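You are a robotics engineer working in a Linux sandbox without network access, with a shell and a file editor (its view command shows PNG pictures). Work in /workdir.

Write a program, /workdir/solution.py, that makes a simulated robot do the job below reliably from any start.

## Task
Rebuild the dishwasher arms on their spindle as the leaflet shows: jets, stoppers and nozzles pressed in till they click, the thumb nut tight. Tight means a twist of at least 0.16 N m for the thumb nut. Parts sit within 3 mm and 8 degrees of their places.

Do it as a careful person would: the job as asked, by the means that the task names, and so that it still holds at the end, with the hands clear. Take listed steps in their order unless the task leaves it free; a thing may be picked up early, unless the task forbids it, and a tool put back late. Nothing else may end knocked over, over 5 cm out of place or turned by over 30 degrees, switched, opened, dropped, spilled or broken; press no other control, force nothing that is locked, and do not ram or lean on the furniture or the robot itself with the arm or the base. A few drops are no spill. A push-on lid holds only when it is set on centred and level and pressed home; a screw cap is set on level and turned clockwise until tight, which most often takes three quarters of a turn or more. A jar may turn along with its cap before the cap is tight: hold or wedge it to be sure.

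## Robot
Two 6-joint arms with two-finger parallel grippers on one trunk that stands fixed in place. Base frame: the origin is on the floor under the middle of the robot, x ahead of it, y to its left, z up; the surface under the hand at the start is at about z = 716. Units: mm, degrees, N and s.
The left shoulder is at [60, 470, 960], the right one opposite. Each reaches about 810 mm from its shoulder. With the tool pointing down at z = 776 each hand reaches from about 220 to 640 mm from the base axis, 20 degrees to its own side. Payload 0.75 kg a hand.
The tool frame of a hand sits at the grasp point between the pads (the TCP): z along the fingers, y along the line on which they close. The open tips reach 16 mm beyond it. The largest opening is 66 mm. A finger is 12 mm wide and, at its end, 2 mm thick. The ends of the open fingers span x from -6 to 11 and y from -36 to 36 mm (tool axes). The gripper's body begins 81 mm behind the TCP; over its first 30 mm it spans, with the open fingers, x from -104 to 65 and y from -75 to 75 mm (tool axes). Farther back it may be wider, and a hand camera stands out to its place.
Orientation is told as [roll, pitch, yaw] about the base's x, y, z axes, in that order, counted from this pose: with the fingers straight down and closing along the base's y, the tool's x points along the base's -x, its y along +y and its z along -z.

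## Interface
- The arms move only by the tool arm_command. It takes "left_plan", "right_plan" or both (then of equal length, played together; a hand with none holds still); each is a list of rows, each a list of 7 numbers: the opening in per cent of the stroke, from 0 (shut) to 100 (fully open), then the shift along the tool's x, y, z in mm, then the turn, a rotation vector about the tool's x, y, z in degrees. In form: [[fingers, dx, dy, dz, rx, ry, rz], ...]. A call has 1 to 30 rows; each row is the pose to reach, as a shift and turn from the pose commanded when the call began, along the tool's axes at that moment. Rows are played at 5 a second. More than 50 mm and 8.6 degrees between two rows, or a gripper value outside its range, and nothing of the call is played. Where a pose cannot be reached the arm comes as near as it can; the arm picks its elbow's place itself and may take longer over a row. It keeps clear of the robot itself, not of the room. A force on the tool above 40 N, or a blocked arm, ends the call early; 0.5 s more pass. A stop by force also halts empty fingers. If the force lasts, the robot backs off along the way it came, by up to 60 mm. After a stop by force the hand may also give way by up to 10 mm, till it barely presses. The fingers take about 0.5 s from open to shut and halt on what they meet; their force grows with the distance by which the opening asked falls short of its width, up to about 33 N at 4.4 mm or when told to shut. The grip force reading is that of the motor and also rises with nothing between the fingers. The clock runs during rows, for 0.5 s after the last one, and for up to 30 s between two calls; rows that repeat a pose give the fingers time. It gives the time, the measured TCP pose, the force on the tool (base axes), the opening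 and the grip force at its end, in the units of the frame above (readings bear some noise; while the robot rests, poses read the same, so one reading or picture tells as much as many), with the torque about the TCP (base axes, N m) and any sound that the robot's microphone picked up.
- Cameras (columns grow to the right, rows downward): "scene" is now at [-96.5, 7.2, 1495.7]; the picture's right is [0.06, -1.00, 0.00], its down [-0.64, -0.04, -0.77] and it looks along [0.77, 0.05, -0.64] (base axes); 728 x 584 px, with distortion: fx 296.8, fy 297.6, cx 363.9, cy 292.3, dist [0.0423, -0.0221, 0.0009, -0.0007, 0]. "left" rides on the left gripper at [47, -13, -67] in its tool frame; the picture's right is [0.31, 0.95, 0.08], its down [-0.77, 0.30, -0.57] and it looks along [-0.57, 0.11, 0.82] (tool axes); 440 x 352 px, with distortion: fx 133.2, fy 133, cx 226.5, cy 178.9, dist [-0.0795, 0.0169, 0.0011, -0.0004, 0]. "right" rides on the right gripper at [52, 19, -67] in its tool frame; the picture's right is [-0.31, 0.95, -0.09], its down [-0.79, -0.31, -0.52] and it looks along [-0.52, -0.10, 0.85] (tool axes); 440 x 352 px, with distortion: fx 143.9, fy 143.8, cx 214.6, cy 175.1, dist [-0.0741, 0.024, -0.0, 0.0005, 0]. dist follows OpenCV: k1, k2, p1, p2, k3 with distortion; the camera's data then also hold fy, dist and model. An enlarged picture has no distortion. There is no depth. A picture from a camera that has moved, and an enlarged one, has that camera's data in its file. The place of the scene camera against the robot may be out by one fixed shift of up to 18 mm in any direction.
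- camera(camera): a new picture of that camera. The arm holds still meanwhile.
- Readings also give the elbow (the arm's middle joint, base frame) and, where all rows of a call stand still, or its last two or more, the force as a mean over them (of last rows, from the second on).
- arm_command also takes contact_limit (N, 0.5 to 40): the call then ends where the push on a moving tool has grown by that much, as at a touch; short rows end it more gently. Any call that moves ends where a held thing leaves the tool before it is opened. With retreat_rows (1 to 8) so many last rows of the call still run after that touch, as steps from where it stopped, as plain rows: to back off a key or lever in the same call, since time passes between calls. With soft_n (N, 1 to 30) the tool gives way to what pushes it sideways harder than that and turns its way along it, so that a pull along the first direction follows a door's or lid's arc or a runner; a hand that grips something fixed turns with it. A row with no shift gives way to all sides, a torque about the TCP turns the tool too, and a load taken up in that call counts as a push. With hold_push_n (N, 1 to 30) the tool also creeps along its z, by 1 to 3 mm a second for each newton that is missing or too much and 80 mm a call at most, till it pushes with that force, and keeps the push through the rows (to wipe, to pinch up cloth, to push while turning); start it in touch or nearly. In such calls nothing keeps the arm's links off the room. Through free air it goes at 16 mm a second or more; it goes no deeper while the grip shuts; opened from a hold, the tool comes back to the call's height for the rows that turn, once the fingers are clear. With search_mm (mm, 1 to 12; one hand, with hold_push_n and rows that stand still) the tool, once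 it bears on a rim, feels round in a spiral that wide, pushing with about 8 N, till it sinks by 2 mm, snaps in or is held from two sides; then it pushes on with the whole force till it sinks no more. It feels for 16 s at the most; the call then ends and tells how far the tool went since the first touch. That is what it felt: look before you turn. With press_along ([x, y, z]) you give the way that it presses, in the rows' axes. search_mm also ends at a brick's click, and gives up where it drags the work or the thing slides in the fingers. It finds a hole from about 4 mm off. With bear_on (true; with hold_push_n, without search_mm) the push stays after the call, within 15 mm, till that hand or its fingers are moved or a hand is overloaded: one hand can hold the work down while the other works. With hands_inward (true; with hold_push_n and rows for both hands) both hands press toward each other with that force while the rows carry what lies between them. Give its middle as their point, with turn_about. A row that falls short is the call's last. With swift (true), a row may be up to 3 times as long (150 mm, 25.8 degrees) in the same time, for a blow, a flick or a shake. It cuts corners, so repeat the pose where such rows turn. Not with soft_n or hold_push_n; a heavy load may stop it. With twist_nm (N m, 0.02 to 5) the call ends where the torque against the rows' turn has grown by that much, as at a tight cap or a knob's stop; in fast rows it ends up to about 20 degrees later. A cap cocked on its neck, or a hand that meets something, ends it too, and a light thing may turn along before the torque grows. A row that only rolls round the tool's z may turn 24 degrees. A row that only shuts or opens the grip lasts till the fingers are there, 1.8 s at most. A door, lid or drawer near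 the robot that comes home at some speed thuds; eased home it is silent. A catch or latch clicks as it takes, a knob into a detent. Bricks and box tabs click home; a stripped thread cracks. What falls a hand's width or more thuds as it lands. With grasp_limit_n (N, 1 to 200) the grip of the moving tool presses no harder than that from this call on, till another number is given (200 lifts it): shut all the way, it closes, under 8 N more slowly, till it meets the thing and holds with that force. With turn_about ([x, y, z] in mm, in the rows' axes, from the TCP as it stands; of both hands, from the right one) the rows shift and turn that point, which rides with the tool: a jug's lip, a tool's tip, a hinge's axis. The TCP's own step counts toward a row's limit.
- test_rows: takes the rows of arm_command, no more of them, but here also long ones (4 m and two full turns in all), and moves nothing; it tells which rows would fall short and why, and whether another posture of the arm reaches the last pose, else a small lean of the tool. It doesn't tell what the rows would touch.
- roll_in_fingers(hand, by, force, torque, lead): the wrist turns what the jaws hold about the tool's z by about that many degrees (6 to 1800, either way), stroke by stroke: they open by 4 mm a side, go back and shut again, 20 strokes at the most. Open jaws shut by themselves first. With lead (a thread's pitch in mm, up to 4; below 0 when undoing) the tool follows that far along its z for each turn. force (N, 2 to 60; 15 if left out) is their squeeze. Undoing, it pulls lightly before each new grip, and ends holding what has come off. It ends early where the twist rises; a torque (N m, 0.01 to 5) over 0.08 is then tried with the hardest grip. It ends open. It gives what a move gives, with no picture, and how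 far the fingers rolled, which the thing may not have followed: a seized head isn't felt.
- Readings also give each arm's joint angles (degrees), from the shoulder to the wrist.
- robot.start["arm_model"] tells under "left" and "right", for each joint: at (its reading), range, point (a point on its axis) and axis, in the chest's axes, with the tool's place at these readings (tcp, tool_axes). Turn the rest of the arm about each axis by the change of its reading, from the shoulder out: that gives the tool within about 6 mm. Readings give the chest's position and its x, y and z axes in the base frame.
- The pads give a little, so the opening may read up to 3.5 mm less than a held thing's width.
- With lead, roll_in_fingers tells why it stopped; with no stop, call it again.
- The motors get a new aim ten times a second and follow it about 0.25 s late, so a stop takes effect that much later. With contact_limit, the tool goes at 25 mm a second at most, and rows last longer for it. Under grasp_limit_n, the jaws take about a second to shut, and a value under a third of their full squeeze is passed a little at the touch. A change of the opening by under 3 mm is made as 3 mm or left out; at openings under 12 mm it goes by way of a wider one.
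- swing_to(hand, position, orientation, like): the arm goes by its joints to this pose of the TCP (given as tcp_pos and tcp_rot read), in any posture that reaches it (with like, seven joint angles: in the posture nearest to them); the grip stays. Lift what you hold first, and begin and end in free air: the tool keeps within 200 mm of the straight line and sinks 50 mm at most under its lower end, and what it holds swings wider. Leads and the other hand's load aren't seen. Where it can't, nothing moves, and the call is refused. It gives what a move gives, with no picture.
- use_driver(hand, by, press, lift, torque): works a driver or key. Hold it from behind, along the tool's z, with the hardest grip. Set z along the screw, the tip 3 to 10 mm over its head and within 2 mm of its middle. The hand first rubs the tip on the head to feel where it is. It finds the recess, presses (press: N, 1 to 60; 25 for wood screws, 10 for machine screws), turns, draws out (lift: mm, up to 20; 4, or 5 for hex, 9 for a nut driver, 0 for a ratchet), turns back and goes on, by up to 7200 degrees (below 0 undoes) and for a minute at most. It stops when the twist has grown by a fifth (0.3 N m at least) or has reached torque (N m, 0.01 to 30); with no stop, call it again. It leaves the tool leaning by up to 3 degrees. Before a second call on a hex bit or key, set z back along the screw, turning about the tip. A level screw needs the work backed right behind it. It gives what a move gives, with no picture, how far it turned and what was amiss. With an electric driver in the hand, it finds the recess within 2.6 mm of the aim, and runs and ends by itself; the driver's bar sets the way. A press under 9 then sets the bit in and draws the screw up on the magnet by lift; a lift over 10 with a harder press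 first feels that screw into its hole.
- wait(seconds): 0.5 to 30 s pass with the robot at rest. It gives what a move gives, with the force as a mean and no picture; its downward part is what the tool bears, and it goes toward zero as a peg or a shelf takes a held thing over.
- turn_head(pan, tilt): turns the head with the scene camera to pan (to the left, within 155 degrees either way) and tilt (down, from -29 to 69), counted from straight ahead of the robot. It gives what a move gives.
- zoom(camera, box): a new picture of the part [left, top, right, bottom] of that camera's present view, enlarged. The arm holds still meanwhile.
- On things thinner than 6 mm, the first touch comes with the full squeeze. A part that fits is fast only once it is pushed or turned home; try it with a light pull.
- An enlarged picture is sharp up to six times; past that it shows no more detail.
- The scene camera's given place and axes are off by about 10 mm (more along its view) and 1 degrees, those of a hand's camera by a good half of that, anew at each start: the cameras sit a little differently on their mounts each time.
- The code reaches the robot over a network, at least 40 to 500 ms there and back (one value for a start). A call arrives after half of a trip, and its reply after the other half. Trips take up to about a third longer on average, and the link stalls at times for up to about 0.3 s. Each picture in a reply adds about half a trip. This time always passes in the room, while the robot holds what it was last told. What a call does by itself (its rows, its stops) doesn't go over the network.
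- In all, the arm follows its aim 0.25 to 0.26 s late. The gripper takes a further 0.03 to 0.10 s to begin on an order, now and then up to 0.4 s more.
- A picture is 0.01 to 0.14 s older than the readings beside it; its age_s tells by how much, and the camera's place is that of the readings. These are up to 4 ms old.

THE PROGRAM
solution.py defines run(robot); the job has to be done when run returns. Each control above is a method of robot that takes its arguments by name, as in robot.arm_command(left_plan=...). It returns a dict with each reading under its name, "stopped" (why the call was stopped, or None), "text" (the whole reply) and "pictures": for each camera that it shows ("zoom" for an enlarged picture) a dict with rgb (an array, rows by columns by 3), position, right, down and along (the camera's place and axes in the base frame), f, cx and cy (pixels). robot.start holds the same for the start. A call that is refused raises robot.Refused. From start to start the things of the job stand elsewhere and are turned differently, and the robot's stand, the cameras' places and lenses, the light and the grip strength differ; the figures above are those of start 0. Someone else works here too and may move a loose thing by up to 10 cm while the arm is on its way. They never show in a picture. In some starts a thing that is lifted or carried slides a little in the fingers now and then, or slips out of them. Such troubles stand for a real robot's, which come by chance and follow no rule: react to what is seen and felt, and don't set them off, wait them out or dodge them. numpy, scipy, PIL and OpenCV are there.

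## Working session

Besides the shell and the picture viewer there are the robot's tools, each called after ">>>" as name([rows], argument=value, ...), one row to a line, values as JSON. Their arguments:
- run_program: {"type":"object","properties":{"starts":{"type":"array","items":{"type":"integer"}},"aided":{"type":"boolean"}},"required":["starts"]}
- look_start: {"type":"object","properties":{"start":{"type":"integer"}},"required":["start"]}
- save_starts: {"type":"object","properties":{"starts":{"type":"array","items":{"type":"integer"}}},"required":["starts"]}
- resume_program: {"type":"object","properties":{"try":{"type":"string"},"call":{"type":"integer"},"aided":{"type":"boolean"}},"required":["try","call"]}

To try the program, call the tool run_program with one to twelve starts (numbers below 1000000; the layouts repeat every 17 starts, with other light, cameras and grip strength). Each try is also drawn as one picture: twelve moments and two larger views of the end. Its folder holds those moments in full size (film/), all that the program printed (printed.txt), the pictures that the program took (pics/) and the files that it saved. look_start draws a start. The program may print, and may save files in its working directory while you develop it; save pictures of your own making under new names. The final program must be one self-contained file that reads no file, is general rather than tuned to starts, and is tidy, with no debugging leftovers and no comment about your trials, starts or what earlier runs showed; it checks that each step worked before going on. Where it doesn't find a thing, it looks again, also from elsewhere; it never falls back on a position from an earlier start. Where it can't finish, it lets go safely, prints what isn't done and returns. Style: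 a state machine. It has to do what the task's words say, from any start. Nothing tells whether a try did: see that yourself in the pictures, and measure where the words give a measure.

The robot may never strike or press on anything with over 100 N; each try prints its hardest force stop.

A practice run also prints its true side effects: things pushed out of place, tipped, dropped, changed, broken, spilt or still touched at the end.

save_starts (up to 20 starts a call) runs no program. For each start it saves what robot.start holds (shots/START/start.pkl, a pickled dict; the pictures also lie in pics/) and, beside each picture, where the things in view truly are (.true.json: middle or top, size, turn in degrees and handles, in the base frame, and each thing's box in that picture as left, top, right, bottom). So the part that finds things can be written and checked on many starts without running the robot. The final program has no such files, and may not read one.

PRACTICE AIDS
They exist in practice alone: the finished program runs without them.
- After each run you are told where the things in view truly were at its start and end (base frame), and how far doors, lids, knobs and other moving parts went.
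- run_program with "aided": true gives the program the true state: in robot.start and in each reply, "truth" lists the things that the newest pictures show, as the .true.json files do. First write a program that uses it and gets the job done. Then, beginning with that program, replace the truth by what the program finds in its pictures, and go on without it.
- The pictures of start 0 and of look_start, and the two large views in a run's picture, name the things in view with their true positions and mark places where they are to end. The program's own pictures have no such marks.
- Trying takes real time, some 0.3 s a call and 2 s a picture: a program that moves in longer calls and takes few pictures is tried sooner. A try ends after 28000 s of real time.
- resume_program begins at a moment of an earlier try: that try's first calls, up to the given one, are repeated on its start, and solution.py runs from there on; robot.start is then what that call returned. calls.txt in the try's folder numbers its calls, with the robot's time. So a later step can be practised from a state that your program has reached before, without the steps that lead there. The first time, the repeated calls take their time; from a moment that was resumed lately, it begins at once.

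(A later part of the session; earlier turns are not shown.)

```bash
cd /workdir; grep -h 'RES\|TROUBLE\|heard' runs/019*/log.txt | sed 's/  */ /g;s/\. / /g' | cut -c1-170
```

```text
[52] RES T jet [ 45 -22.] HUNG [6 5 6 5 5 5.] [17 14 16 14 13 12.] drift [0 0 1.] [-1 2.]
[58] RES A jet [ 45 -22.] HUNG [5 3 4 3 1 1.] [16 14 15 14 12 12.] drift [0 0 1.] [0 2.]
[66] RES B jet [ 45 -22.] HUNG [6 3 5 3 2 2.] [17 13 15 13 12 12.] drift [1 0 1.] [1 2.]
[70] RES E jet [ 45 -22.] HUNG [22 19 20 19 17 17.] drift [-1 -1 1.] [-1 1.]
[76] RES F jet [ 45 -22.] HUNG [7 4 6 4 3 2.] [18 14 16 14 13 13.] drift [1 0 1.] [1 1.]
[45] RES E nozzle [ 45 -22.] OK [23 0 0 1 0 0.] drift [-1 -1 0.] [ 0 -1.]
[83] RES F nozzle [ 0 -22.] OK [7 1 0 0 0.] [19 1 0 0 0.] drift [ 1 -1 0.] [1 1.]
[126] RES T jet [45 22.] HUNG [7 7 7 6.] [17 17 16 15.] drift [1 0 1.] [-1 2.]
[132] RES A jet [45 22.] HUNG [6 5 5 4.] [18 17 16 15.] drift [2 0 2.] [0 2.]
[140] RES B jet [45 22.] HUNG [6 5 4 3.] [17 16 15 14.] drift [ 1 -1 1.] [-1 1.]
[144] RES E jet [45 22.] HUNG [21 19 19 18.] drift [0 2 1.] [-2 4.]
[150] RES F jet [45 22.] HUNG [7 5 4 3.] [17 15 14 13.] drift [0 0 1.] [-2 2.]
```

```bash
cd /workdir; ls; ls dev src; wc -l src/*; cat dev/build.sh; cat src/c_kit.py
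```

```text
__pycache__
dev
pics
runs
shots
solution.py
src
start0
dev:
an1.py
an2.py
base0.py
build.sh
data.py
debug.py
ed.py
jd.py
jd2.py
kin0.py
lg
lib.py
mont.py
off.py
off1.py
off2.py
off3.py
off4.py
off5.py
off6.py
ortho0.py
pic.py
replay.py
resume.sh
t1.py
t10.py
t2.py
t3.py
t4.py
t5.py
t6.py
t7.py
t8.py
t9.py
u.py
x1.py
x2.py
x3.py
x4.py

src:
a_geom.py
b_solids.py
c_kit.py
d_belief.py
e_view.py
f_chart.py
g_bench.py
h_hand.py
i_plan.py
j_moves.py
k_job.py
   81 src/a_geom.py
  167 src/b_solids.py
   50 src/c_kit.py
   87 src/d_belief.py
  166 src/e_view.py
  110 src/f_chart.py
  114 src/g_bench.py
  216 src/h_hand.py
   97 src/i_plan.py
   92 src/j_moves.py
  124 src/k_job.py
 1304 total
#!/bin/bash
# build.sh [final | dev | experiment.py]
cd /workdir
if [ "$1" = final ]; then cat src/[a-y]_*.py > solution.py
elif [ "$1" = dev ]; then cat src/[a-y]_*.py dev/debug.py > solution.py
else cat src/[a-y]_*.py "$1" dev/debug.py > solution.py; fi
python3 -m py_compile solution.py && wc -l solution.py
# ---------------------------------------------------------------- the kit and the gripper (mm)

class Kind:
    """A sort of thing. Its origin is the middle of its foot; it is gripped between the heights grip, where it is width across."""

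    def __init__(self, name, solids, width=0.0, grip=(0, 0), weight=0.0):
        self.name, self.solids, self.width, self.grip, self.weight = name, solids, width, grip, weight
        self.paint = solids[0].paint
        self.bodies = [solid for solid in solids if solid.corners is not None]
        self.corners = np.vstack([solid.corners for solid in self.bodies])
        self.height = self.corners[:, 2].max()


STEM = 10


def plug(name, paint, head, stem):
    return Kind(name, [Drum(paint, head, STEM, 22, (0, 1.5)), Drum(paint, stem, 0, STEM, (1, 0))], head, (STEM, 22))


def mirrored(*places):
    return [side * place for place in places for side in (-1, 1)]


JET_HOLES, STOPPER_HOLES, NOZZLE_HOLES = mirrored(55, 95, 135), mirrored(174), mirrored(75, 140)
TRAY_SEATS = [(x, y, 16 - STEM) for x in (-45, 0, 45) for y in mirrored(22)]

SPINDLE = Kind('spindle', [Slab(NAVY, 109.5, 69.5, .3, 7.7), Disc(BRIGHT, 39.2, 7.6, 35), Post(BRIGHT, 13, 35, 105),
                           Disc(BRIGHT, 5.8, 35, 112.6)]
               + [Disc(BRIGHT, 8.9, 7.6, 12.4, x, y) for x in mirrored(43) for y in mirrored(24)])
WASH_ARM = Kind('wash arm', [Block(BRIGHT, 379.7, 33.7, 0, 20), Disc(BRIGHT, 47.1, 0, 25.8), Hole(BRIGHT, 13.5, 25.8)]
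                + [Hole(BRIGHT, 11.85, 20, x) for x in JET_HOLES] + [Hole(BRIGHT, 17.5, 20, x) for x in STOPPER_HOLES],
                48, (0, 26), weight=4.5)
RINSE_ARM = Kind('rinse arm', [Block(BRIGHT, 309.7, 19.7, 0, 16), Disc(BRIGHT, 35.4, 0, 19.9), Hole(BRIGHT, 13.4, 19.9)]
                 + [Hole(BRIGHT, 9.15, 16, x) for x in NOZZLE_HOLES], 36, (0, 20), weight=2)
TRAY = Kind('tray', [Block(BRIGHT, 126, 80, 0, 16)])
JET, STOPPER, NOZZLE = plug('jet', BLUE, 18, 10), plug('stopper', BLACK, 23, 16), plug('nozzle', RED, 15, 8)
WASHER = Kind('thrust washer', [Drum(YELLOW, 34, 0, 6, (.6, .6)), Hole(YELLOW, 13.3, 6)], 34, (0, 6))
BUSH = Kind('spacer bush', [Drum(BLACK, 24, 0, 16, (.5, .5))], 24, (0, 16))
NUT = Kind('thumb nut', [Drum(BRASS, 31.1, .6, 15.3, (.3, 1))], 31, (0, 15))

BLADE = [(16.5, (-3, 8), (-.3, 2.3)), (-30, (-19, 17), (4, 22.5)), (-56, (-28, 15), (6.5, 30))]
KNUCKLE = [(-27, (0, 17), (4, 20)), (-35, (0, 22), (4.5, 21)), (-45, (0, 23), (5.5, 24)), (-58, (-20, 20), (7, 30))]
CARRIAGE = [(-50, (-26, 27), (6, 30)), (-76, (-21, 21), (7, 30))]
RAIL = [(-76, (-21, 21), (-77, 77)), (-98, (-38, 32), (-77, 77)), (-112, (-38, 32), (-77, 77))]
HAND_CAMERA = [(-67, (42, 62), (-30, 30)), (-82, (20, 70), (-30, 30)), (-96, (20, 62), (-30, 30))]
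BRACKET = [(-93, (-104, -92), (-25, 25)), (-118, (-114, -40), (-25, 25)), (-140, (-80, -40), (-25, 25))]
FINGERS = {side: Kind('finger', [Blade(BLADE, side), Hull(KNUCKLE, side)]) for side in (-1, 1)}
```

```bash
cd /workdir; cat src/h_hand.py
```

```text
# ---------------------------------------------------------------- arms and hands

JOINT_AXES = np.array([UP, LEFT, LEFT, AHEAD, LEFT, AHEAD])
TOOL_AXES = turn(LEFT * np.pi / 2)
LINK_WEIGHTS = np.array([0, 8, 7, 0, 1, 7.5])                   # N
USUAL_POSTURE = np.array([0, -25, 50, 0, 65, 0]) * DEG
USUAL_TORQUES = np.array([0, 8, 3, 0, 0, 0])                    # N m
JOINT_DOUBTS = np.array([[2, 2.5, 2.5, 3.5, 3, 3],              # degrees
                         [0, .2, .3, .7, .7, 0],                # degrees per N m
                         [1.5, 1.5, 1.5, 1.5, 1.5, 1.5]])       # degrees per radian
HAND_PLAY = spread(.7, .7, .3, .3)
STROKE = 66
PINCH = np.array([2.5, 0, 11])                                  # where the fingers hold a thing
LEAST_BEND, EASY_BEND = 22 * DEG, 48 * DEG                      # of the elbow
FOLDING = np.array([[0, -.5, -.05, 0, .55, 0],                  # the turns that bend the elbow: the shoulder's part first,
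                    [0, -.5, 1, 0, -.5, 0]])                    # then the whole
SAG = np.array([2, 0, 3.5])                                     # how far inward and under its aim a sinking arm rests
MOST_TRIM = np.array([10, 10, 18])
PARKED = np.array([260, 0, 70])                                 # from the shoulder


class Chain:
    """An ideal arm. Its angles are waist, shoulder, elbow, forearm roll, wrist bend and spin; at zero it points ahead."""

    def __init__(self, model, chest):
        joints = np.array([model['point'][1], model['point'][3], model['point'][5], model['tcp']]) + chest
        self.shoulder = joints[0]
        self.upper, self.fore, self.hand = np.linalg.norm(np.diff(joints, axis=0), axis=1)

    def forward(self, angles):
        """The tool's pose, the places of the joints and of the tool, and the joints' axes."""
        places, axes, rotation = [self.shoulder], [], np.eye(3)
        for angle, axis, link in zip(angles, JOINT_AXES, (0, self.upper, self.fore, 0, 0, self.hand)):
            rotation = rotation @ turn(axis * angle)
            axes.append(rotation @ axis)
            places.append(places[-1] + rotation[:, 0] * link)
        return frame(places[-1], rotation @ TOOL_AXES), np.array(places), np.array(axes)

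    def pose(self, angles):
        return self.forward(angles)[0]

    def to_wrist(self, pose):
        return pose[:3, 3] - pose[:3, 2] * self.hand - self.shoulder

    def angles(self, pose, least_bend=0.0):
        wrist = self.to_wrist(pose)
        cosine = (wrist @ wrist - self.upper ** 2 - self.fore ** 2) / (2 * self.upper * self.fore)
        elbow = np.arccos(np.clip(cosine, -1, np.cos(least_bend)))
        shoulder = -np.arcsin(unit(wrist)[2]) - np.arctan2(self.fore * np.sin(elbow), self.upper + self.fore * np.cos(elbow))
        rest = (turn(UP * heading(wrist)) @ turn(LEFT * (shoulder + elbow))).T @ pose[:3, :3] @ TOOL_AXES.T
        return np.array([heading(wrist), shoulder, elbow, np.arctan2(rest[1, 0], -rest[2, 0]),
                         np.arccos(np.clip(rest[0, 0], -1, 1)), np.arctan2(rest[0, 1], rest[0, 2])])

    def error_terms(self, angles):
        """What each joint's error grows with: nothing, the weight that it bears, and its angle."""
        _, places, axes = self.forward(angles)
        middles = (places[:-1] + places[1:]) / 2
        torques = [-LINK_WEIGHTS[j:] @ np.cross(axes[j], middles[j:] - places[j])[:, 2] / 1000 for j in range(6)]
        return np.array([np.ones(6), torques - USUAL_TORQUES, angles - USUAL_POSTURE])


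class Hand(Link):
    """A gripper. Its pose is the true one on the bench: that of the readings, put right by what its camera has seen."""

    def __init__(self, bench, name):
        belief, start = bench.belief, bench.robot.start
        super().__init__(belief, Link(belief, bench.base, frame(), spread(2, 2, .3, .1)), frame(), HAND_PLAY)
        self.bench, self.robot, self.name = bench, bench.robot, name
        self.chain = Chain(start['arm_model'][name], start['chest position'])
        self.errors = belief.add(JOINT_DOUBTS.ravel())
        self.fingers = {side: Thing(belief, kind, self) for side, kind in FINGERS.items()}
        self.angles = USUAL_POSTURE
        self.opening = STROKE
        self.read(start)
        self.aim, self.goal, self.trim = self.reading, self.angles, np.zeros(3)
        self.held = None
        self.lens = start['pictures'][name]
        self.camera = Link(belief, self, inverse(self.reading) @ camera_pose(self.lens), spread(4, 5, .6, .6))

    def read(self, reply):
        axes = Rotation.from_euler('xyz', reply[self.name + '_tcp_rot'], degrees=True).as_matrix() @ FINGERS_DOWN
        self.note_pose(frame(reply[self.name + '_tcp_pos'], axes))
        self.width = reply[self.name + '_gripper_width']
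        self.force = np.array(reply[self.name + '_wrist_force'])
        for side, finger in self.fingers.items():
            finger.local, finger.found = frame(LEFT * side * self.width / 2), True
        return reply

    def note_pose(self, reading):
        angles = self.chain.angles(reading)
        keep = np.exp(-length(angles - self.angles) / (30 * DEG))
        self.belief.loosen(self.span, HAND_PLAY * np.sqrt(1 - keep ** 2), keep)
        self.reading, self.angles, self.terms = reading, angles, self.chain.error_terms(angles)

    def joint_errors(self, terms):
        return (self.belief.mean[self.errors].reshape(terms.shape) * terms).sum(0) * DEG

    def offset(self):
        return nudged(self.chain.forward(self.angles + self.joint_errors(self.terms))[0], self.step())

    def motion(self):
        motion, base = super().motion(), self.parent.pose()
        _, places, axes = self.chain.forward(self.angles + self.joint_errors(self.terms))
        joints = twists(apply(base, places[:-1]), axes @ base[:3, :3].T)
        motion[:, self.errors] = np.hstack([joints * term for term in self.terms])
        return motion

    def angles_for(self, target):
        """The angles that would be read with the tool truly at the target."""
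        angles = true = self.chain.angles(nudged(inverse(self.parent.pose()) @ target, -self.step()), LEAST_BEND)
        for _ in range(2):
            angles = true - self.joint_errors(self.chain.error_terms(angles))
        return angles

    def drag(self, angles):
        """How far the joints of a rising arm trail their aims: the more, the more weight the shoulder bears."""
        torque = (self.chain.error_terms(angles)[1] + USUAL_TORQUES)[1] + (.55 * self.held.kind.weight if self.held else 0)
        return np.array([0, .6 + .28 * torque, .65 + 3 * max(1 - angles[2] / EASY_BEND, 0), 0, -.4, 0]) * DEG

    def line(self, first, last):
        """Postures from one to another along a straight line, with the tool turning as the joints would turn it."""
        start, end = (self.chain.pose(angles)[:3, 3] for angles in (first, last))
        count = int(max(length(end - start) / 38, length(last - first) / (20 * DEG))) + 1
        return [self.chain.angles(frame(start + share * (end - start), self.chain.pose(first + share * (last - first))[:3, :3]))
                for share in np.arange(1, count + 1) / count]

    def play(self, poses, **options):
        for first in range(0, len(poses), 20):
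            part = poses[first:first + 20]
            rows = [np.r_[100 * self.opening / STROKE, step[:3, 3], turn_vector(step[:3, :3]) / DEG].tolist()
                    for step in inverse(self.aim) @ part]
            reply = self.read(self.robot.arm_command(**{self.name + '_plan': rows}, **options))
            self.aim = part[-1]
            if reply['stopped']:
                self.aim, self.goal = self.reading, self.angles
                raise Trouble(f'the {self.name} arm {reply["stopped"]}')
        return reply

    def follow(self, postures, stride, **options):
        poses = []
        for first, last in zip([self.chain.angles(self.aim), *postures], postures):
            step = gap(self.chain.pose(last), self.chain.pose(first))
            count = int(max(length(step[:3]) / stride, length(step[3:]) / (7 * DEG))) + 1
            poses += map(self.chain.pose, np.linspace(first, last, count + 1)[1:])
        return self.play(poses, **options)

    def move(self, target, stride=10, lifting=0.0, **options):
        """Goes straight to a pose. Lifting is the share of a rising arm's drag to allow for."""
        first, self.goal = self.goal, self.angles_for(target)
        return self.follow(self.line(first, self.goal) - lifting * self.drag(self.goal), stride, **options)

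    def cross(self, over_here, over_there, target):
        """Goes up, across and down. Near full reach, shoulder and elbow move in turn, lest their friction stop the arm."""
        up, across, down = map(self.angles_for, (over_here, over_there, target))
        fold, unfold = (max(EASY_BEND - angles[2], 0) * FOLDING for angles in (up, across))

        def rising(*postures):
            return [angles - self.drag(angles) for angles in postures]

        postures = rising(*self.line(self.goal, up))
        if fold.any():
            postures += rising(up + fold[0]) + [up + fold[0], up + fold[1]]
        postures += rising(*self.line(up + fold[1], across + unfold[1]))
        if unfold.any():
            postures += rising(across + unfold[0]) + [across + unfold[0]]
        self.goal, self.trim = down, turn(UP * down[0]) @ SAG
        self.follow(postures + self.line(across, down), 40)

    def lower(self, target, point, gain=.65):
        """One stage of a descent. Gives how far a point of the tool is left off its mark, and allows for that from now on."""
        self.move(shifted(target, self.trim))
        miss = apply(self.pose(), point) - apply(target, point)
        self.trim = np.clip(self.trim - gain * miss, -MOST_TRIM, MOST_TRIM)
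        return miss

    def open_to(self, opening, **options):
        self.opening = min(opening, STROKE)
        return self.play([self.aim] * 2, **options)

    def swing(self, pose):
        """Goes to a pose by the joints; after that the aim is known exactly."""
        rotation = Rotation.from_matrix(pose[:3, :3] @ FINGERS_DOWN).as_euler('xyz', degrees=True)
        self.read(self.robot.swing_to(hand=self.name, position=pose[:3, 3].tolist(), orientation=rotation.tolist()))
        self.aim, self.goal = pose, self.chain.angles(pose)

    def park(self):
        self.swing(frame(self.chain.shoulder + PARKED, FINGERS_DOWN))

    def view(self, field=.9):
        """An enlarged picture about the fingertips; field is the tangent of half its width."""
        size = np.array(self.lens['rgb'].shape[1::-1])
        seen = apply(inverse(self.camera.offset()), PINCH + UP * 15)
        half = size / 2 * min(2 * field * self.lens['f'] / size[0], .9)
        middle = np.clip(seen[:2] / seen[2] * self.lens['f'] + (self.lens['cx'], self.lens['cy']), half + 1, size - half - 1)
        picture = self.robot.zoom(camera=self.name, box=np.r_[middle - half, middle + half].tolist())['pictures']['zoom']
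        self.note_pose(camera_pose(picture) @ inverse(self.camera.local))
        return View(picture, self.camera, self.bench.things + list(self.fingers.values()))

    def look(self, field=.9):
        return self.view(field).absorb(list(self.fingers.values()) + self.bench.known())

    def shoulder(self):
        return apply(self.parent.pose(), self.chain.shoulder)

    def spare_reach(self, pose):
        return self.chain.upper + self.chain.fore - length(self.chain.to_wrist(inverse(self.parent.pose()) @ pose))

    def outward(self, point):
        return heading(point - self.shoulder())


def pinching(point, bearing, lean=0.0):
    """The tool's pose when it pinches at a point, with the fingers leaning toward a bearing and closing across it."""
    return frame(point, turn(UP * bearing) @ turn(-LEFT * lean) @ FINGERS_DOWN) @ frame(-PINCH)
```

```bash
cd /workdir; cat src/j_moves.py; cat src/k_job.py
```

```text
# ---------------------------------------------------------------- handling things

HEADROOM = 20
HOVER, *STAGES = 58, 42, 28, 17, 9, 3
TOUCH = 5           # N


def travel(hand, target):
    """Goes to a pose, over all that stands in the way."""
    relief, points, start = Relief(hand.bench, hand.held), gripper_skin(hand.width), hand.pose()
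    if hand.held:
        corners = hand.held.kind.corners
        points = np.vstack([points, *apply(hand.held.offset(), np.linspace(corners * (0, 1, 1), corners, 12))])
    path = [nudged(start, gap(target, start) * share) for share in np.linspace(0, 1, 30)]
    height = HEADROOM + max(pose[2, 3] + relief.sunk(apply(pose, points), 14).max() for pose in path)
    hand.cross(*(shifted(pose, UP * max(height - pose[2, 3], 5)) for pose in (start, target)), target)


def slanting(hand, pose, height):
    """A pose on the way down to this one. The way slants, so that no joint has to turn back against its friction."""
    aside = .1 * height ** 1.26
    outward = aside * min(hand.spare_reach(pose) / 60, 1)
    return shifted(pose, turn(UP * hand.outward(pose[:3, 3])) @ (outward, .8 * aside, height))


def approach(hand, target, point, watch):
    """Brings a point of the tool to just over its place at the pose that target() gives, and watches on the way."""
    travel(hand, slanting(hand, target(), HOVER))
    for height in STAGES:
        miss = hand.lower(slanting(hand, target(), height), point, .9 if height == STAGES[0] else np.array([.5, .5, .35]))
        watch()
        log('   stage', height, 'miss', miss.round(1), 'after look', (apply(hand.pose(), point) - apply(slanting(hand, target(), height), point)).round(1))


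def sink(hand, target, point, heights, push):
    """Goes straight down by these heights over a pose, till it pushes so hard. Gives the height that is left."""
    free = hand.force[2]
    for height in heights:
        left = height + hand.lower(shifted(target, UP * height), point, np.array([.3, .3, 0]))[2]
        log('   sink', height, (apply(hand.pose(), point) - apply(target, point)).round(1), hand.force[2] - free)
        if hand.force[2] - free > push:
            break
    return left


def rise(hand, height):
    hand.move(shifted(hand.pose(), UP * height), 15, lifting=1)


def sight(hand, thing):
    """Makes sure that a thing is where it was, or close by."""
    if hand.look().get(thing, 0) < MATCH:
        raise Trouble(f'the {thing.kind.name} is not where it was')


def pick(hand, thing, grip):
    hold = inverse(thing.pose()) @ grip
    hand.opening = thing.kind.width + SPARE_OPENING
    entry = apply(thing.pose(), thing.kind.corners)[:, 2].max() - apply(grip, PINCH)[2]
    (thing.parent or thing).loosen(spread(3, 0, 0, 1.5))
    approach(hand, lambda: shifted(thing.pose() @ hold, UP * entry), PINCH, lambda: sight(hand, thing))
    log('   final', hand.lower(thing.pose() @ hold, PINCH))
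    hand.open_to(0)
    if not -4.5 < hand.width - thing.kind.width < 1.5:
        raise Trouble(f'the fingers missed the {thing.kind.name}')
    (thing.parent or thing).loosen(spread(1, 0, 0, 1))
    hand.look()
    thing.hang_on(hand)
    thing.loosen(spread(.2, .2, .5, .5))
    log('   held', thing.offset()[:3, 3], thing.offset()[:3, 2])
    hand.held = thing
    rise(hand, 30)


def bring(hand, goal, entry):
    """Carries the held thing to just over the place where it first meets its seat, so high over the goal."""
    thing = hand.held
    approach(hand, lambda: shifted(goal(), UP * entry) @ inverse(thing.offset()), thing.offset()[:3, 3], lambda: sight(hand, thing))
    log('   held', thing.offset()[:3, 3], thing.offset()[:3, 2])
    return goal() @ inverse(thing.offset()), thing.offset()[:3, 3]


def release(hand, parent, local, deviations):
    thing = hand.held
    hand.move(hand.pose(), lifting=.35)
    hand.open_to(thing.kind.width + SPARE_OPENING)
    hand.held = None
    thing.put(parent, local, deviations)
    hand.look()
    rise(hand, 30)


# ---------------------------------------------------------------- the job

Seat = namedtuple('Seat', 'kind holder place')
State = Enum('State', 'PREPARE CHOOSE FETCH PASS_ON THREAD PRESS SCREW RECOVER FINISH DONE')


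class Job:
    def __init__(self, robot):
        self.bench = bench = Bench(robot)
        self.hands = [Hand(bench, 'right'), Hand(bench, 'left')]
        self.seats = [Seat(WASHER, bench.spindle, (0, 0, 35)),
                      Seat(WASH_ARM, bench.spindle, (0, 0, 41)),
                      *[Seat(JET, bench.wash_arm, (x, 0, 10)) for x in JET_HOLES],
                      *[Seat(STOPPER, bench.wash_arm, (x, 0, 10)) for x in STOPPER_HOLES],
                      Seat(BUSH, bench.spindle, (0, 0, 67)),
                      Seat(RINSE_ARM, bench.spindle, (0, 0, 83)),
                      *[Seat(NOZZLE, bench.rinse_arm, (x, 0, 6)) for x in NOZZLE_HOLES],
                      Seat(NUT, bench.spindle, (0, 0, 103))]
        self.fitted, self.troubles = {}, 0
        self.plan = self.seat = self.active = None
        self.state = State.PREPARE

    def run(self):
        while self.state is not State.DONE:
            try:
                self.state = getattr(self, self.state.name.lower())()
            except Trouble:
                self.troubles += 1
                self.state = State.RECOVER if self.troubles < 4 else State.DONE

    def use(self, hand):
        if self.active not in (None, hand):
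            travel(self.active, self.active.parent.pose() @ frame(self.active.chain.shoulder + PARKED, FINGERS_DOWN))
        self.active = hand

    def prepare(self):
        for hand in self.hands:
            hand.park()
        self.bench.aim_head()
        self.bench.survey()
        for hand in self.hands:
            self.use(hand)
            spot = min((tray.pose()[:3, 3] for tray in self.bench.all_of(TRAY)), key=lambda spot: length(spot - hand.shoulder()))
            for height, lean, swing, hand.opening in ((110, 0, 0, 60), (70, 20, 35, 35), (60, 0, -35, 45)):
                hand.move(pinching(spot + UP * height, hand.outward(spot) + swing * DEG, lean * DEG))
                view = hand.view()
                view.absorb(list(hand.fingers.values()))
                view.absorb(self.bench.known())
        return State.CHOOSE

    def choose(self):
        seats = [seat for seat in self.seats if seat not in self.fitted]
        if not seats:
            return State.FINISH
        kind = seats[0].kind
        things = [thing for thing in self.bench.all_of(kind) if thing not in self.fitted.values()]
        thing = min(things, key=lambda thing: thing.pose()[1, 3])
        self.seat = min((seat for seat in seats if seat.kind is kind), key=lambda seat: apply(seat.holder.pose(), seat.place)[1])
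        relief = Relief(self.bench, thing)
        self.plan = best_plan(self.hands, thing, spun(self.seat.holder.pose() @ frame(self.seat.place), kind), relief)
        log('PLAN', kind.name, self.seat.place, self.plan.cost, self.plan.hand and self.plan.hand.name)
        if self.plan.cost > 6 and kind not in (WASH_ARM, RINSE_ARM) and thing.pose()[1, 3] > 0:
            self.seat = None
            self.plan = best_plan(self.hands, thing, spun(flat(320, -30), kind), relief)
            log('  RELAY', self.plan.cost, self.plan.hand and self.plan.hand.name)
        log('  lean', np.arccos(-self.plan.grip[2, 2].clip(-1, 1)) / DEG)
        return State.FETCH

    def fetch(self):
        self.use(self.plan.hand)
        pick(self.plan.hand, self.plan.thing, self.plan.grip)
        if not self.seat:
            return State.PASS_ON
        return State.SCREW if self.seat.kind is NUT else State.THREAD if self.seat.holder is self.bench.spindle else State.PRESS

    def pass_on(self):
        hand, thing = self.plan.hand, self.plan.thing
        sink(hand, *bring(hand, lambda: self.plan.goal, 0), (-1, -4, -7), 3)
        release(hand, None, flat(*thing.pose()[:2, 3]), spread(2))
        return State.CHOOSE

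    def thread(self):
        hand, thing, seat = self.plan.hand, self.plan.thing, self.seat
        local = flat(*seat.place, yaw_of(inverse(seat.holder.pose()) @ self.plan.goal))
        entry = 105 - seat.place[2]
        heights = [entry - 2, *np.linspace(entry - 8, 0, int(entry / 10) + 1), -3, -6]
        if sink(hand, *bring(hand, lambda: seat.holder.pose() @ local, entry), heights, 7) > 3:
            raise Trouble('stuck')
        release(hand, seat.holder, local, spread(.5, .5, .3, 3))
        self.fitted[seat] = thing
        return State.CHOOSE

    def press(self):
        hand, thing, seat = self.plan.hand, self.plan.thing, self.seat
        local = flat(*seat.place, yaw_of(inverse(seat.holder.pose()) @ self.plan.goal))
        seat.holder.loosen(spread(.3, .2, .3, 1))
        sink(hand, *bring(hand, lambda: seat.holder.pose() @ local, STEM), np.arange(9, -22, -3), 26)
        self.bench.view_of(apply(seat.holder.pose(), seat.holder.kind.corners))
        seat.holder.loosen(spread(.3, .2, .3, 1))
        release(hand, seat.holder, local, spread(.3, .5, .5))
        self.fitted[seat] = thing
        return State.CHOOSE

    def recover(self):
        hand = self.active
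        if hand.held:
            return State.DONE
        hand.open_to(self.plan.thing.kind.width + SPARE_OPENING)
        rise(hand, 30)
        self.use(None)
        hand.park()
        self.bench.survey()
        return State.CHOOSE

    def screw(self):
        return State.DONE

    def finish(self):
        self.use(None)
        return State.DONE


def run(robot):
    Job(robot).run()
```

```bash
cd /workdir; cat src/a_geom.py src/d_belief.py src/g_bench.py src/i_plan.py
```

```text
import itertools
from collections import Counter, namedtuple
from enum import Enum

import cv2
import numpy as np
from scipy import ndimage
from scipy.spatial import ConvexHull
from scipy.spatial.transform import Rotation

# ---------------------------------------------------------------- geometry

DEG = np.pi / 180
AHEAD, LEFT, UP = np.eye(3)
FINGERS_DOWN = np.diag([-1.0, 1.0, -1.0])


def turn(vector):
    """Rotation matrix of a rotation vector."""
    return cv2.Rodrigues(np.asarray(vector, float))[0]


def turn_vector(matrix):
    return Rotation.from_matrix(matrix).as_rotvec()


def frame(origin=(0, 0, 0), axes=None):
    pose = np.eye(4)
    pose[:3, 3] = origin
    if axes is not None:
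        pose[:3, :3] = axes
    return pose


def flat(x, y, z=0.0, yaw=0.0):
    """Pose of an upright thing."""
    return frame((x, y, z), turn(UP * yaw))


def inverse(pose):
    return frame(-pose[:3, :3].T @ pose[:3, 3], pose[:3, :3].T)


def apply(pose, points):
    return np.asarray(points, float) @ pose[:3, :3].T + pose[:3, 3]


def nudged(pose, step):
    """The pose shifted by step[:3] and turned by step[3:] about its own origin."""
    return frame(pose[:3, 3] + step[:3], turn(step[3:]) @ pose[:3, :3])


def shifted(pose, shift):
    return frame(pose[:3, 3] + shift, pose[:3, :3])


def gap(pose, other):
    """The step that nudges other onto pose."""
    return np.r_[pose[:3, 3] - other[:3, 3], turn_vector(pose[:3, :3] @ other[:3, :3].T)]


def heading(vector):
    return np.arctan2(vector[1], vector[0])


def yaw_of(pose):
    return heading(pose[:3, 0])


def wrapped(angle, period=2 * np.pi):
    return (angle + period / 2) % period - period / 2


def length(vector):
    return float(np.linalg.norm(vector))


def unit(vectors):
    return vectors / np.maximum(np.linalg.norm(vectors, axis=-1, keepdims=True), 1e-9)


# ---------------------------------------------------------------- what is believed

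MM_AND_DEGREES = np.array([1, 1, 1, DEG, DEG, DEG])


def spread(level=0.0, height=0.0, tilt=0.0, yaw=0.0):
    """Standard deviations of a pose, in mm and degrees."""
    return np.array([level, level, height, tilt, tilt, yaw], float)


class Belief:
    """Mean and covariance of all that is uncertain: the robot's errors and the places of things."""

    def __init__(self):
        self.mean, self.cov = np.zeros(0), np.zeros((0, 0))

    def add(self, deviations):
        span = slice(len(self.mean), len(self.mean) + len(deviations))
        self.mean, self.cov = np.pad(self.mean, (0, len(deviations))), np.pad(self.cov, (0, len(deviations)))
        self.loosen(span, deviations)
        return span

    def loosen(self, span, deviations, keep=1.0):
        self.mean[span] *= keep
        self.cov[span] *= keep
        self.cov[:, span] *= keep
        self.cov[span, span] += np.diag(np.square(deviations))

    def root(self):
        """A matrix that turns unit noise into noise with this covariance."""
        values, vectors = np.linalg.eigh(self.cov)
        return vectors[:, values > 1e-9] * np.sqrt(values[values > 1e-9])


def twists(origins, axes):
    """Columns of speed at the bench's origin and of turn, for a degree about each axis."""
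    return np.c_[np.cross(origins, axes), axes].T * DEG


class Link:
    """A frame that rides on a parent (None is the bench top), at an uncertain offset."""

    def __init__(self, belief, parent=None, local=frame(), deviations=spread()):
        self.belief, self.parent, self.local = belief, parent, local
        self.span = belief.add(deviations)

    def put(self, parent, local, deviations):
        self.parent, self.local = parent, local
        self.belief.loosen(self.span, deviations, keep=0)

    def hang_on(self, parent):
        """Lets the frame ride on another parent, from where it is now."""
        pose, motion = self.pose(), self.motion()
        self.parent, self.local = parent, inverse(parent.pose()) @ pose if parent else pose
        self.belief.mean[self.span] = 0
        riding, change = self.motion(), np.eye(len(self.belief.mean))
        change[self.span] += np.linalg.solve(riding[:, self.span], motion - riding)
        self.belief.cov = change @ self.belief.cov @ change.T

    def loosen(self, deviations):
        self.belief.loosen(self.span, deviations)

    def step(self):
        return self.belief.mean[self.span] * MM_AND_DEGREES

    def offset(self):
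        return nudged(self.local, self.step())

    def pose(self):
        return self.parent.pose() @ self.offset() if self.parent else self.offset()

    def motion(self):
        """The frame's twist for a unit change in each entry of the belief."""
        if self.parent:
            motion, axes = self.parent.motion(), self.parent.pose()[:3, :3]
        else:
            motion, axes = np.zeros((6, len(self.belief.mean))), np.eye(3)
        motion[:, self.span] = np.c_[np.r_[axes, np.zeros((3, 3))], twists(self.pose()[:3, 3], axes.T)]
        return motion


class Thing(Link):
    def __init__(self, belief, kind, parent=None):
        super().__init__(belief, parent)
        self.kind, self.found = kind, False


# ---------------------------------------------------------------- where things are

BENCH_HEIGHT = 720
TILES = list(itertools.product((350, 650), (-470, -110, 250)))
TILE_CORNERS = np.array([(x, y, 0) for x in (-160, 160) for y in (-190, 190)])


class Trouble(Exception):
    """A step didn't work out."""


class Bench:
    """Keeps track of the things on the bench."""

    def __init__(self, robot):
        self.robot, self.belief = robot, Belief()
        self.base = Link(self.belief, None, frame(-UP * BENCH_HEIGHT), spread(25, 10, .2, 1.5))
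        self.camera = Link(self.belief, self.base, frame(), spread(14, 14, 1.2, 1.2))
        self.things = []
        self.spindle, self.wash_arm, self.rinse_arm = map(self.add, (SPINDLE, WASH_ARM, RINSE_ARM))
        self.large = [self.spindle, self.add(TRAY), self.add(TRAY), self.wash_arm, self.rinse_arm]
        self.small = [self.add(kind) for kind in [WASHER, BUSH, NUT, NUT] + [JET] * 6 + [STOPPER] * 2 + [NOZZLE] * 4]
        self.scene = None
        self.clutter = np.zeros(CHART.shape[:2])

    def add(self, kind):
        self.things.append(Thing(self.belief, kind))
        return self.things[-1]

    def known(self):
        return [thing for thing in self.things if thing.found]

    def all_of(self, kind):
        return [thing for thing in self.known() if thing.kind is kind]

    def aim_head(self, pan=-12, tilt=52):
        self.robot.turn_head(pan=pan, tilt=tilt)
        self.scene = self.robot.camera(camera='scene')['pictures']['scene']
        self.camera.local = camera_pose(self.scene)
        self.camera.loosen(spread(2, 2, .2, .2))

    def view_of(self, points):
        """An enlarged picture from the scene camera that takes in the points."""
        seen = apply(inverse(self.camera.pose()), points)
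        pixels = seen[:, :2] / seen[:, 2:] * self.scene['f'] + (self.scene['cx'], self.scene['cy'])
        size = np.array(self.scene['rgb'].shape[1::-1])
        half = size / 2 * np.clip((np.ptp(pixels, axis=0) / size).max(), 1 / 6, .9)
        middle = np.clip((pixels.min(0) + pixels.max(0)) / 2, half + 1, size - half - 1)
        reply = self.robot.zoom(camera='scene', box=np.r_[middle - half, middle + half].tolist())
        return View(reply['pictures']['zoom'], self.camera, self.things)

    def survey(self):
        """Checks the known things with the scene camera, and looks for the others."""
        views = [self.view_of(TILE_CORNERS + (x, y, 0)) for x, y in TILES]
        self.verify(views)
        for thing in self.large:
            if not thing.found:
                self.find_large(thing, views)
        self.find_small(Chart(views), views)
        self.clutter = Chart(views, 0).clutter(self.known())

    def verify(self, views):
        """Forgets the loose things that no longer show at their places."""
        loose = [thing for thing in self.known() if not self.is_mounted(thing)]
        for thing in loose:
            if not thing.parent:
                thing.loosen(spread(2, 0, 0, 1.5))
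        scores = [view.absorb(self.known()) for view in views]
        for thing in loose:
            thing.found = max(seen.get(thing, 0) for seen in scores) >= MATCH and (thing.parent or thing).found

    def is_mounted(self, thing):
        return thing is self.spindle or isinstance(thing.parent, Thing) and self.is_mounted(thing.parent)

    def choose(self, options, views, least):
        """Puts a thing at the best of the options (thing, parent, pose, deviations), if that one matches."""
        def score(thing, *place):
            thing.put(*place)
            view = max(views, key=lambda view: view.project(thing.pose()[:3, 3])[1])
            return view.match([thing])[0].get(thing, 0)

        scores = [score(*option) for option in options]
        if max(scores, default=0) < least:
            return None
        thing, *place = options[np.argmax(scores)]
        thing.put(*place)
        thing.found = True
        for view in sorted(views, key=lambda view: -view.project(thing.pose()[:3, 3])[1]):
            view.absorb([thing])
        return thing

    def find_large(self, thing, views):
        chart = Chart(views)
        taken = chart.shadow(other for other in self.large[1:] if other.found)
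        self.choose([(thing, None, pose, spread(15, 0, 0, 2)) for pose in chart.likely_poses(thing.kind, taken)], views, MATCH)

    def find_small(self, chart, views):
        def missing(paint):
            return {thing.kind: thing for thing in self.small if not thing.found and thing.kind.paint == paint}.values()

        def blobs(paint):
            known = chart.shadow(thing for thing in self.small if thing.found)
            return chart.blobs(paint, widened(known, 4) + self.clutter > 0)

        for kind in (JET, STOPPER, NOZZLE):
            for blob in blobs(kind.paint):
                self.choose([(thing, tray, frame(seat), spread(.7, .2, 1)) for thing in missing(kind.paint)
                             if thing.kind is kind for tray in self.all_of(TRAY) for seat in TRAY_SEATS
                             if length((apply(tray.pose(), seat) - chart.along_sight(blob, 22))[:2]) < 8], views, MATCH)
        for kind in (WASHER, BUSH, NUT, NUT):
            self.choose([(thing, None, flat(*chart.along_sight(blob, kind.height / 2)[:2]), spread(5))
                         for thing in missing(kind.paint) if thing.kind is kind for blob in blobs(kind.paint)], views, MATCH)


# ---------------------------------------------------------------- choosing grips

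SPARE_OPENING = 11

Plan = namedtuple('Plan', 'cost hand thing grip goal')


def skin(sections, spacing, layers):
    """Points all over a shape that is given by its sections."""
    points = []
    for first, last in zip(sections, sections[1:]):
        for z, *spans in np.linspace(np.hstack(first), np.hstack(last), int((first[0] - last[0]) / layers) + 2):
            xs, ys = (np.linspace(low, high, int((high - low) / spacing) + 2) for low, high in (spans[:2], spans[2:]))
            points += itertools.product(xs, ys, [z])
    return np.array(points)


FINGER_SKIN = np.vstack([skin(BLADE, 10, 3), skin(KNUCKLE, 12, 12), skin(CARRIAGE, 12, 14)])
BODY_SKIN = np.vstack([skin(part, 11, 16) for part in (RAIL, HAND_CAMERA, BRACKET)])


def gripper_skin(opening):
    finger = FINGER_SKIN + LEFT * opening / 2
    return np.vstack([finger, finger * (1, -1, 1), BODY_SKIN])


class Relief:
    """The height of all that stands on the bench, but for one thing."""
    MARGINS = {2: np.inf, 6: 3, 14: .7}     # what it costs to come nearer than so many mm

    def __init__(self, bench, skip=None):
        self.heights = bench.clutter.copy()
        for thing in bench.known():
            for solid in thing.kind.bodies * (thing is not skip):
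                corners = apply(thing.pose(), solid.corners)
                self.heights = np.maximum(self.heights, patch(corners) * corners[:, 2].max())
        self.wider = {margin: widened(self.heights, margin) for margin in self.MARGINS}

    def sunk(self, points, margin):
        """How far each point lies under the highest thing within the margin."""
        return self.wider[margin][cells(points)] - points[:, 2]

    def crowding(self, pose, points):
        placed, headroom = apply(pose, points), np.clip(-points[:, 2] / 50, 0, 1)
        return next((cost for margin, cost in self.MARGINS.items() if (self.sunk(placed, margin) + margin * headroom > 0).any()), 0)


def grips(thing):
    """Tool poses that pinch a thing across its axis, in lists of those that hold it in the same way, each with its weakness."""
    pose, kind = thing.pose(), thing.kind
    middle = apply(pose, UP * np.mean(kind.grip))
    floor = apply(pose, kind.solids[0].corners)[:, 2].min()
    for lean in np.arange(-50, 51, 5) * DEG:
        point = np.r_[middle[:2], max(floor + 1.3 + 5 * (abs(np.sin(lean)) + np.cos(lean)), middle[2] - 2)]
        if kind in (WASH_ARM, RINSE_ARM):
            fingers, bar = gripper_skin(kind.width - 2), kind.solids[0]
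            for bearing, rise in itertools.product(np.arange(-180, 180, 6) * DEG, (2, 6, 10)):
                grip = pinching(point + UP * rise, yaw_of(pose) + bearing, lean)
                deep = point[2] + rise < pose[2, 3] + kind.height - 1.5
                if deep and not (np.abs(apply(inverse(pose) @ grip, fingers)) < bar.high + 1.5).all(1).any():
                    yield rise / 5, [grip]
        elif abs(pose[2, 2]) > .9:
            yield 0, [pinching(point, bearing, lean) for bearing in np.arange(-180, 180, 10) * DEG]
        else:
            for side in (1, -1):
                yield 0, [pinching(point, heading(side * pose[:3, 2]), lean)]


def strain(hand, pose, points, relief):
    """How awkward it is for a hand to work at a pose; infinite where it can't."""
    raised = shifted(inverse(hand.parent.pose()) @ pose, UP * 45)
    spare = hand.spare_reach(shifted(pose, UP * 45))
    _, _, elbow, roll, bend, spin = (hand.chain.angles(raised) - hand.joint_errors(hand.terms)) / DEG
    if spare < 21 or elbow > 150 or abs(roll) > 80 or not 15 < bend < 118 or abs(spin) > 160:
        return np.inf
    lean = np.arccos(min(-pose[2, 2], 1)) / DEG
    return relief.crowding(pose, points) + (lean / 20) ** 2 + (spin / 60) ** 2 + (roll / 40) ** 2 + (max(65 - spare, 0) / 22) ** 2


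def best_plan(hands, thing, goals, relief):
    """The least awkward way for one of the hands to carry a thing to one of the goal poses in a single grip."""
    best = Plan(np.inf, None, thing, None, None)
    points, back = gripper_skin(thing.kind.width + SPARE_OPENING), inverse(thing.pose())
    for (weakness, alike), hand in itertools.product(grips(thing), hands):
        cost, grip = min(((weakness + strain(hand, grip, points, relief), grip) for grip in alike), key=lambda pair: pair[0])
        for goal in goals * int(cost < best.cost):
            total = cost + strain(hand, goal @ back @ grip, points, relief)
            if total < best.cost:
                best = Plan(total, hand, thing, grip, goal)
    return best


def spun(pose, kind):
    """The poses that look the same as this one."""
    return [nudged(pose, np.r_[0, 0, 0, UP * angle * DEG]) for angle in range(0, 360, 180 if kind in (WASH_ARM, RINSE_ARM) else 12)]
```

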